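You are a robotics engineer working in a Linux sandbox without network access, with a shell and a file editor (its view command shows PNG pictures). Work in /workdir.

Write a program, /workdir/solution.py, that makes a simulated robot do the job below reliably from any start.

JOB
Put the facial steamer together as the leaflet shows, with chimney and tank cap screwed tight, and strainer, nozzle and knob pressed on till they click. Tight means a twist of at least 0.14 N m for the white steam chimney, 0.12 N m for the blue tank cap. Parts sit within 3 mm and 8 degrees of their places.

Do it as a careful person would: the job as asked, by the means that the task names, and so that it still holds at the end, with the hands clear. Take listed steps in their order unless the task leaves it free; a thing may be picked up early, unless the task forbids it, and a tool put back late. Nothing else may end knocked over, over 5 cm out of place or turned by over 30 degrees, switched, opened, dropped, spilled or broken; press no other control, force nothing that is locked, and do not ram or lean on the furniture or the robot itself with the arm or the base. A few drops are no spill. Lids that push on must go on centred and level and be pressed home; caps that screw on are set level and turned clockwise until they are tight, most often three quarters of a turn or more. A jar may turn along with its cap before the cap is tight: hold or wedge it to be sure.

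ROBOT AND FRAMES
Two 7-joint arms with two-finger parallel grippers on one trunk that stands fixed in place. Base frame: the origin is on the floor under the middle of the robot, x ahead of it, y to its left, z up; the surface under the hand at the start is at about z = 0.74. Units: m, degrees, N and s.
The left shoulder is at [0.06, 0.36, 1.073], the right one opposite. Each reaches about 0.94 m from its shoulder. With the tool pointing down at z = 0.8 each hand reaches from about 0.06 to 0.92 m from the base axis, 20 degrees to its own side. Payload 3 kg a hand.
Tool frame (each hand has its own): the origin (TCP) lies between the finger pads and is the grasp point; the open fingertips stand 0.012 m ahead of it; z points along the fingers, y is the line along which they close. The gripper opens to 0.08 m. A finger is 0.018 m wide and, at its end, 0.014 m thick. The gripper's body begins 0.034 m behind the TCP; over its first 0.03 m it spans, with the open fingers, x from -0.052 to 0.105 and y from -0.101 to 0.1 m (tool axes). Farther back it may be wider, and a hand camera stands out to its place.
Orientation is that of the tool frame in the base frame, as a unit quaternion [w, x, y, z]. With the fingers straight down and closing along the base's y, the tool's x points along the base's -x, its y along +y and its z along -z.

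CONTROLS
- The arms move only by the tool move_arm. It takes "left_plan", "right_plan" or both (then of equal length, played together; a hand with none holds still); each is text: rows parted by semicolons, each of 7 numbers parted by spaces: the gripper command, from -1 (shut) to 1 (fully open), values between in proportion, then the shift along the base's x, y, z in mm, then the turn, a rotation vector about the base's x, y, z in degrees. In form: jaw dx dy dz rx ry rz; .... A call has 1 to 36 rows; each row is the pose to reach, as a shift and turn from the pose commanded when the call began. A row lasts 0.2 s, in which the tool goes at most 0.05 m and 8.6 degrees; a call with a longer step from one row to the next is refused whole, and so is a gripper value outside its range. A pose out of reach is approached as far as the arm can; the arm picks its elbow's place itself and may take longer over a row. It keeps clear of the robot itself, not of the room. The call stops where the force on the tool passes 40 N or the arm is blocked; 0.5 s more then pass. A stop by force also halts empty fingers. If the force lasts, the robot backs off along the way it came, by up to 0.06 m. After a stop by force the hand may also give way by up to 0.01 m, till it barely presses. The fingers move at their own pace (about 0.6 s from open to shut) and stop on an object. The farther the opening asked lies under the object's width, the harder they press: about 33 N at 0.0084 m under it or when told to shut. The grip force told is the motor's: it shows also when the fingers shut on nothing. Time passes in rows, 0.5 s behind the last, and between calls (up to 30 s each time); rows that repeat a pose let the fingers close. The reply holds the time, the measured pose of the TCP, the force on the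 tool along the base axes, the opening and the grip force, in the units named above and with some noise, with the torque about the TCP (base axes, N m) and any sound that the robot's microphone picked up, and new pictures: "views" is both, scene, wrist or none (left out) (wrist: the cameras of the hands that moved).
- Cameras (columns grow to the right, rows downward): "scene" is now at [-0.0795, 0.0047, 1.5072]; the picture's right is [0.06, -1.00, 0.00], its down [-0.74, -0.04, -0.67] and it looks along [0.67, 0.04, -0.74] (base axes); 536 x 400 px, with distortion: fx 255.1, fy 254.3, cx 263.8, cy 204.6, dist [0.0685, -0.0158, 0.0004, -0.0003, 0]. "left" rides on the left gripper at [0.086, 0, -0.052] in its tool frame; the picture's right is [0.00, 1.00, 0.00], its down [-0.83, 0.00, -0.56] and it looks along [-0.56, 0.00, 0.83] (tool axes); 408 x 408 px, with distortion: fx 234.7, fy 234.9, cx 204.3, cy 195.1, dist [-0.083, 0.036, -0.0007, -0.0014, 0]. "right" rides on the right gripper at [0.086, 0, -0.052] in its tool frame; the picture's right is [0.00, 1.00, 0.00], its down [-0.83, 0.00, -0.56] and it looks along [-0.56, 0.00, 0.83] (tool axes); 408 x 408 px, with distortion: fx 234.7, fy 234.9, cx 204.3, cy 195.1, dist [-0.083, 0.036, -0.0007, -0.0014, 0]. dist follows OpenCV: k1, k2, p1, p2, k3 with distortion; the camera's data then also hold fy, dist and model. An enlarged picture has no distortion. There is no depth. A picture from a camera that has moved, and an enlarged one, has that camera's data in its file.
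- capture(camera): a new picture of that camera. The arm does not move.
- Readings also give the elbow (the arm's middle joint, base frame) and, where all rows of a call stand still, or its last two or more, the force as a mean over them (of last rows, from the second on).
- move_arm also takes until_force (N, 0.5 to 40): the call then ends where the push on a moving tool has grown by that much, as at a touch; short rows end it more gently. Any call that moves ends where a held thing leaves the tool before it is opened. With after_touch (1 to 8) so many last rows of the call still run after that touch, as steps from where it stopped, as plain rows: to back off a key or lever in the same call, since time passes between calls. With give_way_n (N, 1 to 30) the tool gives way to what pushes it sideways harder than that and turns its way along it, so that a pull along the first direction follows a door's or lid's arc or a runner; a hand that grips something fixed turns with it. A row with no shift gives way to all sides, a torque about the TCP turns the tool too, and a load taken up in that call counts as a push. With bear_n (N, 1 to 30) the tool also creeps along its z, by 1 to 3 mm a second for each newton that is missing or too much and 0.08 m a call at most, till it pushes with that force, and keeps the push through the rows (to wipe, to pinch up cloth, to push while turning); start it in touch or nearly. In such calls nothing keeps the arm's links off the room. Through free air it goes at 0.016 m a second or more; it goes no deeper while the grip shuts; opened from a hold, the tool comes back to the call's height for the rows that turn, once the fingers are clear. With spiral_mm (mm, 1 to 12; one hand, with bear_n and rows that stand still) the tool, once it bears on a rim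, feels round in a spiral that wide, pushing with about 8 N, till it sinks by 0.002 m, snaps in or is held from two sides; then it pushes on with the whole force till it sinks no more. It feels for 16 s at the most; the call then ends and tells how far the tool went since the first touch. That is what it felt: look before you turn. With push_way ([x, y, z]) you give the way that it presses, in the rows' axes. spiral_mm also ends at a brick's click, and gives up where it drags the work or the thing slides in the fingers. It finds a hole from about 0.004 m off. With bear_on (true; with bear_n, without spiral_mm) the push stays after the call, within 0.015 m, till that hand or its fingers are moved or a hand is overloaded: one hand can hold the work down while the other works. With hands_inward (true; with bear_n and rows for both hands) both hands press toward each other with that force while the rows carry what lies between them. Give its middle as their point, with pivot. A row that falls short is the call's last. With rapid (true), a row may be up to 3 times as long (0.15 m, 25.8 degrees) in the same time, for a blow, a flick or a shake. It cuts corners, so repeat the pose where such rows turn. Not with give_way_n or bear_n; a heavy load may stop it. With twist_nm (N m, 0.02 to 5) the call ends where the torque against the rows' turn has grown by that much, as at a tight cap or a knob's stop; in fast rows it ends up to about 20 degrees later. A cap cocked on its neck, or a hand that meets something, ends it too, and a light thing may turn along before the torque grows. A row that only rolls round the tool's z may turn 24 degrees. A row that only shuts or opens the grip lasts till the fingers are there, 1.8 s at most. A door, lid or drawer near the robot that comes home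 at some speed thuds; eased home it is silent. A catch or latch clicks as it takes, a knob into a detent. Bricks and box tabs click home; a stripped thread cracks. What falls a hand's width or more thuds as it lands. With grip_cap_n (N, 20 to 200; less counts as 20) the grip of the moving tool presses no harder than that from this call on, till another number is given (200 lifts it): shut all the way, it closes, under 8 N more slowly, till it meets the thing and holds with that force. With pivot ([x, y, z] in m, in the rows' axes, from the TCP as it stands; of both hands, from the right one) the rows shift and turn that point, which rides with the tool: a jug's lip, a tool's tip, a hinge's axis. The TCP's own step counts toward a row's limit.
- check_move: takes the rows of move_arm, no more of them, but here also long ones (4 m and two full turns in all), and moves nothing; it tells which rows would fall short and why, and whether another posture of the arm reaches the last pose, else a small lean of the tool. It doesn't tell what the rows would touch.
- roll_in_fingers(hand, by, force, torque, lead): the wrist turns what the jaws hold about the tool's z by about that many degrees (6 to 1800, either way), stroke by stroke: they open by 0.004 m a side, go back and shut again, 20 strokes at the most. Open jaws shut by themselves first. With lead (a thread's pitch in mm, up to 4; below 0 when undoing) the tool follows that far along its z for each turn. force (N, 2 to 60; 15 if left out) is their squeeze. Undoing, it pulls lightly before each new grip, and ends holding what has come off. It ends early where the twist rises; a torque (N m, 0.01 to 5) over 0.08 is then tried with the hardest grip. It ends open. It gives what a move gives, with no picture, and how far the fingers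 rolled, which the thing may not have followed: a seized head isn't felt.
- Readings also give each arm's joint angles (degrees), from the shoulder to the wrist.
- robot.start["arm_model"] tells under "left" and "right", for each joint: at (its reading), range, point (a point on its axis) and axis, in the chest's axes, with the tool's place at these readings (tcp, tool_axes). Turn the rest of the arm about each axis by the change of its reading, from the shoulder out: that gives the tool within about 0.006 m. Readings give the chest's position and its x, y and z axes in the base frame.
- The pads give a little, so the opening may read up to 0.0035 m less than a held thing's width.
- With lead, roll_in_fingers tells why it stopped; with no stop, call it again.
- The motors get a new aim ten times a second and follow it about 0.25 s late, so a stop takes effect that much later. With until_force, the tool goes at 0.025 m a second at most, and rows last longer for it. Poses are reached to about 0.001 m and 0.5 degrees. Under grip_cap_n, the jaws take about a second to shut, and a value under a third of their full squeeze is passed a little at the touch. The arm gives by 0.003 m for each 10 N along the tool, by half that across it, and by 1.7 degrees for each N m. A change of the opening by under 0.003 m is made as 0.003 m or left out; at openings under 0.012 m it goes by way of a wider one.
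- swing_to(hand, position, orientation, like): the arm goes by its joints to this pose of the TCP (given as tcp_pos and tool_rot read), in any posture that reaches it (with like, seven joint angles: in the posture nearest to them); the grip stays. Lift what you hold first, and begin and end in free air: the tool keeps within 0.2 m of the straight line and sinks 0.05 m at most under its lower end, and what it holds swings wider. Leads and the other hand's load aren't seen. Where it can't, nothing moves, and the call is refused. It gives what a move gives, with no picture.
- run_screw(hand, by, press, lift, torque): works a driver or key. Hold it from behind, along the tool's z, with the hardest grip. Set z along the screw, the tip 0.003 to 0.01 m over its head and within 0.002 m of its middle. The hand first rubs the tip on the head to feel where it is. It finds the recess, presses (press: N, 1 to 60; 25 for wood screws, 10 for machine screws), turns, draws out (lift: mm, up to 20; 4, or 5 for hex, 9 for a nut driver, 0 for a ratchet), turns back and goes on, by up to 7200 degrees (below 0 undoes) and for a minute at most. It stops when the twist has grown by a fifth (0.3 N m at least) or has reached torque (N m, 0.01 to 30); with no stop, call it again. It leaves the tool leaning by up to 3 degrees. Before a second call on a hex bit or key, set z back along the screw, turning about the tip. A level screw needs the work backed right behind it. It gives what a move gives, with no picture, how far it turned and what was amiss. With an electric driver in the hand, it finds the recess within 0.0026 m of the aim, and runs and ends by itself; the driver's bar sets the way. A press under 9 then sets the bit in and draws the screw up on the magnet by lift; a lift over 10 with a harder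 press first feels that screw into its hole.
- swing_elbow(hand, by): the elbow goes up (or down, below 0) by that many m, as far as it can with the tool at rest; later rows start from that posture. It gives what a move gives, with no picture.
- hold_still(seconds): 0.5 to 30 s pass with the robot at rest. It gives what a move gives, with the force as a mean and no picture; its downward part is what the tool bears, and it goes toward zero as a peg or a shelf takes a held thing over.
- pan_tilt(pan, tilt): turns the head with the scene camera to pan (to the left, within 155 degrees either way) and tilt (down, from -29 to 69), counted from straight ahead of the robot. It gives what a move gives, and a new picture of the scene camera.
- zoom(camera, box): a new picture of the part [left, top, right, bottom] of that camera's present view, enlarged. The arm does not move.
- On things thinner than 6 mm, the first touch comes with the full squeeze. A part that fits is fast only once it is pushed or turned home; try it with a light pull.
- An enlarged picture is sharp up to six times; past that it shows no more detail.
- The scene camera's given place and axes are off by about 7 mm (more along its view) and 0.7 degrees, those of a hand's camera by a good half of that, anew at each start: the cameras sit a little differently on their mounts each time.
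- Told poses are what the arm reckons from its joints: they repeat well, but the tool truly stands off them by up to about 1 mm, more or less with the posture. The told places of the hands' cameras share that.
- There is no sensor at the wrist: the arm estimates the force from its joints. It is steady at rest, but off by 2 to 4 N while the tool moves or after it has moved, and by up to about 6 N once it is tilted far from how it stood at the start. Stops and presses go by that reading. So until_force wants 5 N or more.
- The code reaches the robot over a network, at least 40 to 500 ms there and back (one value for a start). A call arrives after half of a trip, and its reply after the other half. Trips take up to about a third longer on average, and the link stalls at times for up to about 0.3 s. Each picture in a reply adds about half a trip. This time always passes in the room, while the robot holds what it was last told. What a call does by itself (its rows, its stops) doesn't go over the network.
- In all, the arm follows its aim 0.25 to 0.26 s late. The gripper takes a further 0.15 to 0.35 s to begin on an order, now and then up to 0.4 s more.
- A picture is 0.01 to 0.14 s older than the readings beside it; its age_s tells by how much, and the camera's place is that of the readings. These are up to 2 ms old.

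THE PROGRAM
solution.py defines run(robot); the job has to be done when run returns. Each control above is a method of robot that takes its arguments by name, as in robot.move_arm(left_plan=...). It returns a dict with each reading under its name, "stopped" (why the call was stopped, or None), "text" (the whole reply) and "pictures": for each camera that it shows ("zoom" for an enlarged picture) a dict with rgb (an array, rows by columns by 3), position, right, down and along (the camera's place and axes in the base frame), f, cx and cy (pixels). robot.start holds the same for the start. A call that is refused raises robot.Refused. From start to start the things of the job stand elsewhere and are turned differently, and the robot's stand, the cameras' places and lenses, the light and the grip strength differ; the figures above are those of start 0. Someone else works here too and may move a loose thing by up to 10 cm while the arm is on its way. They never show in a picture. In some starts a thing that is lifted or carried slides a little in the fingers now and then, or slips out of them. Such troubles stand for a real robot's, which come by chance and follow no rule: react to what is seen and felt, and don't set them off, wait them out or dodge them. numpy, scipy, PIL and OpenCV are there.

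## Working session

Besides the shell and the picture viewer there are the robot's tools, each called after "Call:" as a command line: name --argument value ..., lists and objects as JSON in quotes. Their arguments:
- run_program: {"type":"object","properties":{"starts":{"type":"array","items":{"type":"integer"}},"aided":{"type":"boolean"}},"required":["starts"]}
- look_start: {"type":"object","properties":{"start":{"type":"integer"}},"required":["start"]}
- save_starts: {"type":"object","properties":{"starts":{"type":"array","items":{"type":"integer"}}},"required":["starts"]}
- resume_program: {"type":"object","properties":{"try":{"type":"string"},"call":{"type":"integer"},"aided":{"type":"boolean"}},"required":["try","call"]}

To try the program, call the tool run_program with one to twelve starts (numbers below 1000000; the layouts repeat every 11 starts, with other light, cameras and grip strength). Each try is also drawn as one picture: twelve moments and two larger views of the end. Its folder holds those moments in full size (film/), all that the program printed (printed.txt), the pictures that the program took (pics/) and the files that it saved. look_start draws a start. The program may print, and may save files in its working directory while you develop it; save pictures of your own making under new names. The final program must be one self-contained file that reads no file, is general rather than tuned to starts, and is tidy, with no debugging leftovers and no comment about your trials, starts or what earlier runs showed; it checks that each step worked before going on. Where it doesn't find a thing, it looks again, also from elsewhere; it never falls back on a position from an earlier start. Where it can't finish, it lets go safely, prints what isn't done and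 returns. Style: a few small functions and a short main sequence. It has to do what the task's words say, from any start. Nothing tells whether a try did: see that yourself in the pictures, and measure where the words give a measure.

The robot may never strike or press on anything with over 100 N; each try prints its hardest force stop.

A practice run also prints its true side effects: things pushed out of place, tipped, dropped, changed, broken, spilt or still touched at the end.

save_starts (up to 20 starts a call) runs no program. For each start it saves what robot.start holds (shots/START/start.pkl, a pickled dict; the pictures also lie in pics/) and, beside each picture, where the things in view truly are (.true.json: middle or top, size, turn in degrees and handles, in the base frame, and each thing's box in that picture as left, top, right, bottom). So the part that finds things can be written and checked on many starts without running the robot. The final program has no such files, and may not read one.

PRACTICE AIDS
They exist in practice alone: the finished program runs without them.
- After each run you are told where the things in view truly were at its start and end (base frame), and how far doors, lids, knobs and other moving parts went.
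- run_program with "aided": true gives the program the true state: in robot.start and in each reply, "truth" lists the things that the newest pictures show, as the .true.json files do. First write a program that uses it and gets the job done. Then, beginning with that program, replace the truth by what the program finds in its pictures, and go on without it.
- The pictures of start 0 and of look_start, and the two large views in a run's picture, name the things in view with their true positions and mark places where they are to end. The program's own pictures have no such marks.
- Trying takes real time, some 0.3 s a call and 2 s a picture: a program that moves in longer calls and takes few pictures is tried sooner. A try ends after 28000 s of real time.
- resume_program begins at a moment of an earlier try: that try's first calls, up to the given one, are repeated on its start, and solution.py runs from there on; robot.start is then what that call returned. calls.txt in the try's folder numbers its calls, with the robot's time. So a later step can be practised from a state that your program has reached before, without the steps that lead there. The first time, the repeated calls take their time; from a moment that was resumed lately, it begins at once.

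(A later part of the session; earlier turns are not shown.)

View /workdir/pics/m.png

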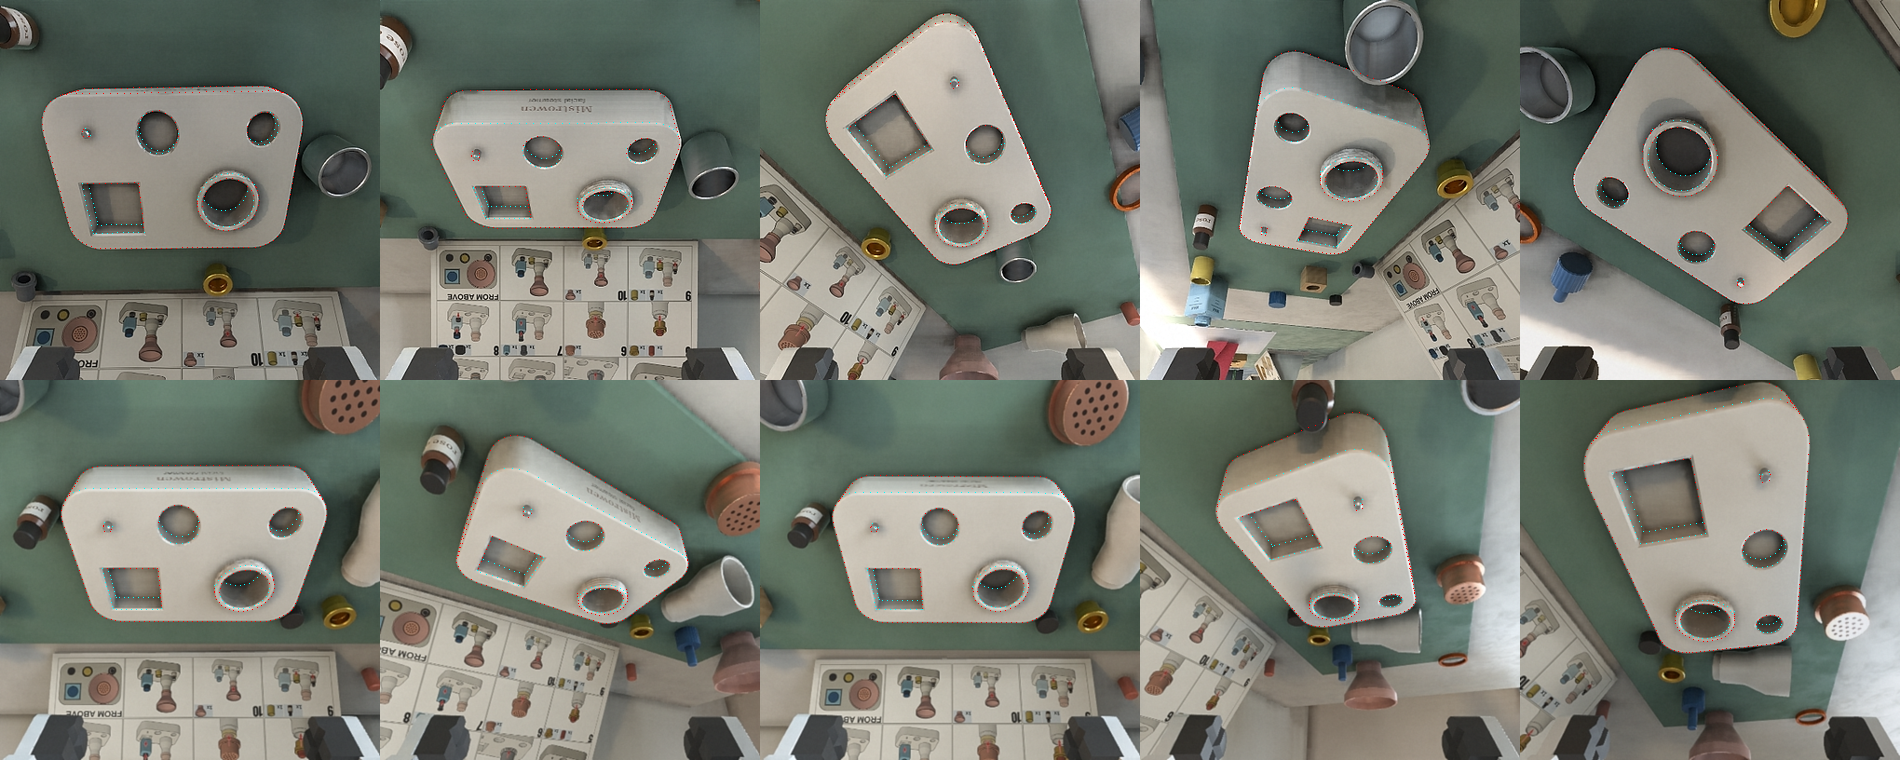

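```bash
cd /workdir && ls -la . src dev && wc -l src/*.py && cat build.sh
```

```text
.:
total 108
drwxr-xr-x 10 agent agent  4096 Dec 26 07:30 .
drwxr-xr-x 22 root  root   4096 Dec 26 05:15 ..
drwxr-xr-x  2 agent agent  4096 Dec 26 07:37 __pycache__
-rwxr-xr-x  1 agent agent    98 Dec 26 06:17 build.sh
drwxr-xr-x  2 agent agent  4096 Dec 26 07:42 dev
-rw-r--r--  1 agent agent  2840 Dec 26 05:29 lib0.py
-rw-r--r--  1 agent agent   686 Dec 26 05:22 mont.py
drwxr-xr-x  3 agent agent  4096 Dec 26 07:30 old
drwxr-xr-x  2 agent agent  4096 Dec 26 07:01 pics
drwxr-xr-x 35 agent agent  4096 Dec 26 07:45 runs
drwxr-xr-x 13 agent agent  4096 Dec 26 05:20 shots
-rw-r--r--  1 agent agent 52829 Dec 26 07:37 solution.py
drwxr-xr-x  2 agent agent  4096 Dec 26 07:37 src
drwxr-xr-x  3 agent agent  4096 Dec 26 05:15 start0

dev:
total 164
drwxr-xr-x  2 agent agent  4096 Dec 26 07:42 .
drwxr-xr-x 10 agent agent  4096 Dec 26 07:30 ..
-rw-r--r--  1 agent agent   550 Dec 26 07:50 a.txt
-rw-r--r--  1 agent agent   379 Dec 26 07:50 b.txt
-rw-r--r--  1 agent agent  8226 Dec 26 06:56 b1.pkl
-rw-r--r--  1 agent agent  1556 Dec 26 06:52 b1.py
-rw-r--r--  1 agent agent  3764 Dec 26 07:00 b2.py
-rw-r--r--  1 agent agent   908 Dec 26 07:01 b2a.txt
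-rw-r--r--  1 agent agent  2939 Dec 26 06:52 bundle.py
-rw-r--r--  1 agent agent  7536 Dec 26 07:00 cal.pkl
-rw-r--r--  1 agent agent   457 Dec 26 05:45 cal0.pkl
-rw-r--r--  1 agent agent  1009 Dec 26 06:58 cal2.py
-rw-r--r--  1 agent agent   995 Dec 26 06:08 common.py
-rw-r--r--  1 agent agent   924 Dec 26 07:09 data.py
-rw-r--r--  1 agent agent   687 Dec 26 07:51 data2.py
-rw-r--r--  1 agent agent  5356 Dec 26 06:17 exp1.py
-rw-r--r--  1 agent agent  1296 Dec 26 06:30 exp2.py
-rw-r--r--  1 agent agent  1183 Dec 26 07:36 exp3.py
-rw-r--r--  1 agent agent  3479 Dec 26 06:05 feat.py
-rw-r--r--  1 agent agent  4055 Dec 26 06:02 fitbase.py
-rw-r--r--  1 agent agent  1693 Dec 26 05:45 geo0.py
-rw-r--r--  1 agent agent   543 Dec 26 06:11 lay.py
-rw-r--r--  1 agent agent 25378 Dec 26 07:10 poses.pkl
-rw-r--r--  1 agent agent  1479 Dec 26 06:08 shapes0.py
-rw-r--r--  1 agent agent   406 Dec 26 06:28 show.py
-rw-r--r--  1 agent agent   814 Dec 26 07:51 t.py
-rw-r--r--  1 agent agent  1534 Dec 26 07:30 tp.py
-rw-r--r--  1 agent agent  1384 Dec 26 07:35 tp2.py
-rw-r--r--  1 agent agent  1579 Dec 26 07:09 truth.py
-rw-r--r--  1 agent agent  1418 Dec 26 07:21 ts.py
-rw-r--r--  1 agent agent   441 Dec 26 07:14 ts2.py

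src:
total 76
drwxr-xr-x  2 agent agent  4096 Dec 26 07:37 .
drwxr-xr-x 10 agent agent  4096 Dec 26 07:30 ..
-rw-r--r--  1 agent agent 11064 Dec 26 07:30 a_geometry.py
-rw-r--r--  1 agent agent  6691 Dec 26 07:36 b_models.py
-rw-r--r--  1 agent agent  6094 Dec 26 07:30 c_vision.py
-rw-r--r--  1 agent agent  5517 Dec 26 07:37 d_search.py
-rw-r--r--  1 agent agent  6994 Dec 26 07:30 e_arm.py
-rw-r--r--  1 agent agent  8741 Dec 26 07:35 f_plan.py
-rw-r--r--  1 agent agent  1678 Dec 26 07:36 g_bench.py
-rw-r--r--  1 agent agent  2492 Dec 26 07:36 h_travel.py
-rw-r--r--  1 agent agent  2375 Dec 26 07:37 i_find.py
  243 src/a_geometry.py
  102 src/b_models.py
  115 src/c_vision.py
  101 src/d_search.py
  123 src/e_arm.py
  181 src/f_plan.py
   38 src/g_bench.py
   42 src/h_travel.py
   41 src/i_find.py
  986 total
#!/bin/bash
cd /workdir; cat src/[a-z]_*.py "$@" > solution.py; python3 -m py_compile solution.py
```

```bash
cd /workdir && cat src/a_geometry.py src/b_models.py
```

```text
"""Assembles the facial steamer in the order of its leaflet.

Every part is found by matching its outline in the hand cameras' pictures, picked with a grasp that
is planned clear of its neighbours, stood up or handed over where needed, and fitted by feel.
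Lengths are in mm, angles in degrees, poses are 4x4 matrices.
"""
from copy import copy
from dataclasses import dataclass
from functools import cached_property, lru_cache

import cv2
import numpy as np
from scipy.ndimage import maximum_filter1d
from scipy.spatial.transform import Rotation


# ---------------------------------------------------------------- poses

inverse = np.linalg.inv


def frame(rotation, place=(0, 0, 0)):
    pose = np.eye(4)
    pose[:3, :3], pose[:3, 3] = rotation, place
    return pose


def shift(x, y, z):
    return frame(np.eye(3), (x, y, z))


def turn(x=0, y=0, z=0):
    return frame(cv2.Rodrigues(np.radians([x, y, z], dtype=float))[0])


def nudge(step):
    """The pose for three shifts and a rotation vector."""
    return shift(*step[:3]) @ turn(*step[3:6])


def grid(*steps):
    """Every point with one coordinate from each of the sequences."""
    return np.stack(np.meshgrid(*steps, indexing="ij"), -1).reshape(-1, len(steps))


def carry(pose, points):
    """Points taken through a pose, or through each of a stack of poses."""
    return np.atleast_2d(points) @ np.swapaxes(pose[..., :3, :3], -1, -2) + pose[..., None, :3, 3]


def length(vectors):
    return np.sqrt(np.einsum("...i,...i", vectors, vectors))


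def unit(vectors):
    return vectors / (length(vectors)[..., None] + 1e-9)


def tilt_of(pose):
    """Angle between a pose's z axis and the vertical."""
    return np.degrees(np.arccos(np.clip(pose[..., 2, 2], -1, 1)))


def bearing(vector):
    return np.degrees(np.arctan2(vector[1], vector[0]))


def apart(one, other):
    """How far two poses differ, a degree counting as half a millimetre."""
    step = inverse(one) @ other
    return max(length(step[:3, 3]), np.degrees(Rotation.from_matrix(step[:3, :3]).magnitude()) / 2)


def between(here, there, pace, turning):
    """Poses along the straight line to another, no farther apart than the pace and the turning."""
    way = (there - here)[:3, 3]
    twist = Rotation.from_matrix(here[:3, :3].T @ there[:3, :3]).as_rotvec(degrees=True)
    count = int(max(length(way) / pace, length(twist) / turning)) + 1
    return [shift(*way * share) @ here @ turn(*twist * share) for share in np.arange(1, count + 1) / count]


DOWN = turn(y=180)
SPINS = np.array([turn(z=angle) for angle in range(360)])


# ---------------------------------------------------------------- shapes

class Piece:
    """A profile of (radius, height) points swept round a rectangle, or round a point."""

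    def __init__(self, profile, at=(0, 0, 0), core=(0, 0), hollow=False):
        self.profile = np.array(profile, float)
        self.at, self.core, self.hollow = np.array(at, float), np.array(core, float), hollow

    @cached_property
    def field(self):
        """A table of signed distances from the profile, with its origin and its cell size."""
        low, high = self.profile.min(0) - 12, self.profile.max(0) + 12
        cell = max(high - low) / 240
        radii, heights = (np.arange(a, b, cell) for a, b in zip(low, high))
        spots = grid(radii, heights)
        outline = np.where(self.profile * (1, 0) + (0, 1) == 0, -1e3, self.profile)
        gap, inside = np.inf, False
        for a, b in zip(outline, np.roll(outline, -1, 0)):
            along = np.clip((spots - a) @ (b - a) / ((b - a) @ (b - a) + 1e-9), 0, 1)
            gap = np.minimum(gap, length(spots - a - along[:, None] * (b - a)))
            if a[1] != b[1]:
                crossing = a[0] + (spots[:, 1] - a[1]) * (b[0] - a[0]) / (b[1] - a[1])
                inside ^= ((a[1] > spots[:, 1]) != (b[1] > spots[:, 1])) & (spots[:, 0] < crossing)
        return np.where(inside, -gap, gap).astype(np.float32).reshape(len(radii), -1), low, cell

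    def moved(self, way):
        piece = copy(self)
        piece.at = self.at + way
        return piece

    def distance(self, points):
        table, low, cell = self.field
        x, y = (np.maximum(abs(points[..., i] - self.at[i]) - self.core[i], 0) for i in (0, 1))
        row, column = (np.sqrt(x * x + y * y) - low[0]) / cell, (points[..., 2] - self.at[2] - low[1]) / cell
        i, j = np.minimum(row, len(table) - 1), np.clip(column, 0, table.shape[1] - 1)
        return table[(i + .5).astype(int), (j + .5).astype(int)] + cell * np.maximum(row - i, abs(column - j))

    def skin(self, spacing):
        """Points all over the surface."""
        def steps(a, b):
            return np.linspace(a, b, int(np.ceil(np.max(np.abs(b - a)) / spacing)) + 1)
        outline = np.unique(np.vstack([steps(*pair) for pair in zip(self.profile, self.profile[1:])]), axis=0)
        faces = grid(*(steps(-half, half) for half in self.core), self.profile[self.profile[:, 0] == 0, 1])
        return np.vstack([faces + self.at] + [self.loop(r, z, spacing)[0] for r, z in outline if r > 0])

    def loop(self, radius, height, spacing):
        """Points and directions along the line that one profile point sweeps."""
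        count = 4 * int(np.ceil(np.pi * radius / 2 / spacing))
        angle = (np.arange(count) + .5) * 2 * np.pi / count
        outward = np.c_[np.cos(angle), np.sin(angle)]
        places, normals = [np.sign(outward) * self.core + radius * outward], [outward]
        for normal in np.array([(1, 0), (0, 1), (-1, 0), (0, -1)]):
            half = self.core @ abs(normal[::-1])
            steps = np.arange(spacing / 2 - half, half, spacing)[:, None]
            places.append(normal * (self.core + radius) + steps * normal[::-1])
            normals.append(normal + 0 * steps)
        places, normals = np.vstack(places), np.vstack(normals)
        level = np.zeros(len(places))
        return np.c_[places, level + height] + self.at, np.c_[-normals[:, 1], normals[:, 0], level]

    def limbs(self, eye, spacing):
        """Points and directions along the lines where the curved walls turn away from the eye."""
        corners = {(x * self.core[0], y * self.core[1]) for x in (-1, 1) for y in (-1, 1)}
        for (r0, z0), (r1, z1) in zip(self.profile, self.profile[1:]):
            if z1 - z0 < max(2, spacing / 2) or self.hollow:
                continue
            for corner in corners:
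                seen = eye - self.at - (*corner, 0)
                cosine = (r0 + (r1 - r0) / (z1 - z0) * (seen[2] - z0)) / (np.hypot(*seen[:2]) + 1e-9)
                for side in (-1, 1) if abs(cosine) < 1 else ():
                    angle = np.arctan2(seen[1], seen[0]) + side * np.arccos(cosine)
                    outward = np.array([np.cos(angle), np.sin(angle)])
                    if min(outward * corner) >= 0:
                        a, b = np.r_[corner + r0 * outward, z0], np.r_[corner + r1 * outward, z1]
                        count = int(np.ceil(length(b - a) / spacing))
                        steps = (np.arange(count)[:, None] + .5) / count
                        yield a + steps * (b - a) + self.at, unit(b - a) + 0 * steps

    def edges(self, eye, spacing):
        sides = unit(np.diff(self.profile, axis=0, prepend=self.profile[-1:], append=self.profile[:1]))
        sharp = (sides[:-1] * sides[1:]).sum(1) < .9
        loops = [self.loop(r, z, spacing) for r, z in self.profile[sharp] if r > 0]
        return loops + list(self.limbs(eye, spacing))


class Solid:
    """Pieces joined, with the hollow ones cut out."""

    def __init__(self, *pieces):
        self.pieces = pieces
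        full = [p for p in pieces if not p.hollow]
        self.low = np.min([p.at + np.r_[-p.core - p.profile[:, 0].max(), p.profile[:, 1].min()] for p in full], 0)
        self.high = np.max([p.at + np.r_[p.core + p.profile[:, 0].max(), p.profile[:, 1].max()] for p in full], 0)
        self.middle, self.reach = (self.low + self.high) / 2, length(self.high - self.low) / 2
        self.round = not any(piece.core.any() for piece in pieces)

    def distance(self, points):
        gap = np.inf
        for piece in self.pieces:
            gap = np.maximum(gap, -piece.distance(points)) if piece.hollow else np.minimum(gap, piece.distance(points))
        return gap

    def hides(self, points, eye, margin=-.3):
        """For each point, whether this solid stands between it and the eye."""
        way = unit(eye - points)
        faces = (np.array([self.low - 2, self.high + 2])[:, None] - points) / (way + 1e-9)
        enter, leave = np.maximum(faces.min(0).max(1), .8), faces.max(0).min(1)
        hidden, live = np.zeros(len(points), bool), np.flatnonzero(enter < leave)
        while len(live):
            gaps = self.distance(points[live, None] + (enter[live, None] + (0, 1.5, 3))[..., None] * way[live, None])
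            hidden[live] = gaps.min(1) < margin
            enter[live] += 3 + np.maximum(.8 * gaps[:, -1], 1.5)
            live = live[~hidden[live] & (enter[live] < leave[live])]
        return hidden

    def edges(self, eye, spacing, within=None):
        """Points, directions and weights along the edges that the eye sees; outlines weigh most."""
        points, ways = map(np.vstack, zip(*(line for piece in self.pieces for line in piece.edges(eye, spacing))))
        seen = (abs(self.distance(points)) < .6) & (within(points) if within else True)
        seen[seen] = ~self.hides(points[seen], eye)
        points, ways = points[seen], ways[seen]
        outline = self.distance(points + 2.5 * unit(points - eye)) > -.25
        return points, ways, np.where(outline, 1, .4)

    @lru_cache(64)
    def skin(self, spacing):
        return np.vstack([piece.skin(spacing) for piece in self.pieces if not piece.hollow])

    @lru_cache(2000)
    def sketch(self, polar, azimuth):
        """A few edge points, their directions and a few face points, as seen from that direction."""
        eye = self.middle + (turn(z=azimuth) @ turn(y=polar))[:3, 2] * 12 * self.reach
        points, ways, weights = self.edges(eye, self.reach / 8)
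        chosen = np.searchsorted(np.cumsum(weights), (np.arange(40) + .5) / 40 * weights.sum())
        faces = self.skin(self.reach / 4)
        faces = faces[~self.hides(faces, eye, .2)]
        inner = self.middle + .85 * (faces[np.linspace(0, len(faces) - 1, 16).astype(int)] - self.middle)
        return points[chosen], ways[chosen], inner


def box(x, y, z, corner=.5):
    """A block that spans the given ranges."""
    core = (x[1] - x[0]) / 2 - corner, (y[1] - y[0]) / 2 - corner
    return Piece([(0, z[0]), (corner, z[0]), (corner, z[1]), (0, z[1])], (np.mean(x), np.mean(y), 0), core)


def post(x, y, radius, top):
    return Piece([(0, -2), (radius, -2), (radius, top), (0, top)], (x, y, 0))


def pocket(x, y, radius, floor, top=-1.1, core=0):
    profile = [(0, floor), (radius, floor), (radius, top), (radius + 3, top + 2), (0, top + 2)]
    return Piece(profile, (x, y, 0), (core, core), hollow=True)


def turned(*profile):
    return Solid(Piece(profile))


# ---------------------------------------------------------------- the steamer

# The base's frame lies in the middle of its top, x away from its label. Its faces are drawn at the foot
# of their chamfers, as that is where the edges show.
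WELL, SQUARE, PIN, BIG_POCKET, SMALL_POCKET = (16, 47), (26, -58), (-43, -68), (-41, -12), (-43, 73)
BASE = Solid(Piece([(0, -45), (28, -45), (28, -1.1), (0, -1.1)], core=(41.9, 76.9)),
             post(*WELL, 27.2, 11.3), post(*PIN, 3, 8), pocket(*WELL, 22.6, -23, top=11.3),
             pocket(*SQUARE, 1, -18.3, core=24.5), pocket(*BIG_POCKET, 16.6, -13), pocket(*SMALL_POCKET, 12.5, -12))

# The board's frame is that of the base as it first stands.
TABLE_HEIGHT, TABLE_LEVEL = 740, -53
BOARD = Solid(box((-145, 165), (-390, 390), (TABLE_LEVEL, -45), corner=2))
BLOCK = Solid(box((50.3, 89.7), (-270.2, -230.8), (-45, -11), corner=2), pocket(70, -250.5, 11.4, -40, top=-11.5))
LEAFLET = Solid(box((0, 320), (-240, 240), (-1, 1)))  # each side of the tent card, with room for how it is set up
LEAFLET_PLACES = shift(166, 0, TABLE_LEVEL) @ turn(y=-71), shift(376, 0, TABLE_LEVEL) @ turn(y=-109)


@dataclass(eq=False)
class Part:
    """A loose part, drawn with its foot at the origin and its axis along z."""
    name: str
    solid: Solid
    colour: tuple       # logarithms of red / green, blue / green and brightness, against white
    seat: tuple         # where its foot belongs in the base's frame
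    holds: tuple        # where the pads may close: height, width and distance from the axis
    guide: float = 0    # how far above its seat it is guided well enough to be let go
    lying: float = 90   # its tilt when it lies on its side
    fastening: str = ""
    twist: float = 0    # N m at which it is tight
    reversible: bool = False
    pose = None         # where it was last seen, while it is loose
    state = "loose"     # then "seated", and "done" once it is fast

    @property
    def middle(self):
        return carry(self.pose, self.solid.middle)[0]

    @property
    def proud(self):
        """How far above its seat it comes to rest before it is fastened."""
        return {"screw": 4.3, "click": 1.5, "": 0}[self.fastening]


def make_parts():
    """The parts in the order of the leaflet."""
    tank = Solid(Piece([(0, 0), (2, 0), (3, 1), (3, 72.2), (2, 73.2), (0, 73.2)], core=(22, 22)),
                 Piece([(11, 72), (13.5, 72), (13.5, 88.4), (12.9, 89), (12, 89), (11, 88)]))
    return [
        Part("steel boiler cup", turned((0, 0), (21, 0), (22, 1), (22, 48.4), (19, 48.4), (19, 3.5), (0, 3.5)),
             (-.04, .04, -.7), (*WELL, -25), ((44, 44, 0), (34, 44, 0)), guide=20),
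        Part("blue scale filter", turned((0, 0), (16.8, 0), (17.8, 1), (17.8, 30), (7, 30), (7, 61.3), (6, 62.3), (0, 62.3)),
             (-.42, .36, -.8), (*WELL, -21.5), ((53, 14, 0),), guide=15),
        Part("orange seal ring", turned((22.6, .6), (26.8, .6), (26.8, 7.3), (22.6, 7.3)),
             (.49, -.45, -.7), (*WELL, 12), ((8.5, 5, 24.4),), guide=10, lying=0, reversible=True),
        Part("white steam chimney", turned((27.4, 0), (31, 0), (31, 29), (21, 55), (21, 85.2), (18, 85.2), (18, 94.4),
                                           (17.2, 95.2), (15.7, 95.2), (14.7, 94.2), (14.7, 55), (27.4, 28)),
             (0, 0, 0), (*WELL, .5), ((73, 42, 0), (14, 62, 0)), lying=100, fastening="screw", twist=.14),
        Part("gold aroma basket", turned((0, 0), (13.4, 0), (14.4, 1), (14.4, 18), (17.6, 18), (17.6, 26.1), (16.7, 27),
                                         (12.2, 27), (11, 25.8), (11, 3), (0, 3)),
             (.22, -.9, -1), (*WELL, 77.5), ((24.5, 35.2, 0), (22, 35.2, 0)), guide=10, lying=79),
        Part("red aroma stone", turned((0, 0), (8.2, 0), (10.2, 2), (10.2, 32.5), (8.2, 34.5), (0, 34.5)),
             (.46, -.11, -.6), (*WELL, 80.5), ((30, 20.4, 0), (25, 20.4, 0), (15, 20.4, 0)), guide=15, reversible=True),
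        Part("pink steam nozzle", turned((18.4, 0), (26, 0), (26, 10), (21.8, 10), (21.8, 35.3), (20.8, 36.3), (0, 36.3),
                                         (0, 33), (18.4, 33)),
             (.29, -.14, -.5), (*WELL, 86), ((25, 43.6, 0),), lying=99, fastening="click"),
        Part("blue water tank", tank, (-.23, .13, -.2), (*SQUARE, -20.3), ((63, 50, 0),)),
        Part("grey tank strainer", turned((0, 0), (9.8, 0), (10.8, 1), (10.8, 26), (13.5, 26), (13.5, 33.3), (12.5, 34.3),
                                          (8.9, 34.3), (6.9, 32.3), (6.9, 3), (0, 3)),
             (-.04, .06, -.55), (*SQUARE, 42.7), ((32.5, 27, 0), (29.5, 27, 0)), guide=12, lying=84, fastening="click"),
        Part("blue tank cap", turned((14.4, 0), (18, 0), (18, 26.2), (17, 27.2), (0, 27.2), (0, 24), (14.4, 24)),
             (-.47, .33, -.65), (*SQUARE, 56), ((18, 36, 0),), fastening="screw", twist=.12),
        Part("black steam knob", turned((3.4, 0), (14, 0), (14, 16.4), (13, 17.4), (0, 17.4), (0, 10), (3.4, 10)),
             (0, 0, -1.1), (*PIN, 0), ((10, 28, 0), (13, 28, 0)), fastening="click"),
        Part("yellow measuring cup", turned((0, 0), (15, 0), (16, 1), (16, 39.7), (15.2, 40.5), (13.7, 40.5), (12.9, 39.7),
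                                            (12.9, 3), (0, 3)),
             (.05, -.52, -.35), (*BIG_POCKET, -14), ((31, 32, 0),), guide=5),
        Part("rose oil vial", turned((0, 0), (11, 0), (12, 1), (12, 37), (8.4, 39.8), (8.4, 55.3), (7.4, 56.3), (0, 56.3)),
             (.03, -.03, -1.05), (*SMALL_POCKET, -14), ((50, 16.8, 0),), guide=5),
        Part("flared face hood", turned((22.6, 0), (25.6, 0), (25.6, 22), (52, 66), (52, 82), (48.9, 82), (48.9, 67), (22.6, 23)),
             (.27, -.04, -.55), (*WELL, 96), ((75, 3.1, 50.5), (10, 51.2, 0)), guide=10, lying=68),
    ]


# ---------------------------------------------------------------- the gripper, in the tool's frame

FINGER = Solid(box((-9, 9), (0, 14), (-5.5, 12)), box((-10, 10), (5, 21), (-14, -5.5)), box((-11, 11), (10, 27), (-34, -14)))
PALM = Solid(box((-21, 21), (-102, 102), (-100, -34), corner=8))
FITTINGS = Solid(box((-52, -20), (-17, 17), (-100, -45)), box((62, 106), (-18, 18), (-90, -35)),
                 box((20, 62), (-18, 18), (-100, -45)), Piece([(0, -290), (50, -290), (50, -100), (33, -75)]))
CLEAR_SIGHT = turn(y=-22)[:3, 2]  # the camera's line of sight that passes ahead of the fingers
BODY = np.vstack([PALM.skin(10), FITTINGS.skin(10)])
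WRIST = turned((0, -72), (40, -60), (66, -28), (72, 0), (0, 0)).skin(20)


def finger_places(opening):
    return [turn(z=side) @ shift(0, opening / 2, 0) for side in (0, 180)]


def fingers(opening):
    return np.vstack([carry(place, FINGER.skin(4.5)) for place in finger_places(opening)])
```

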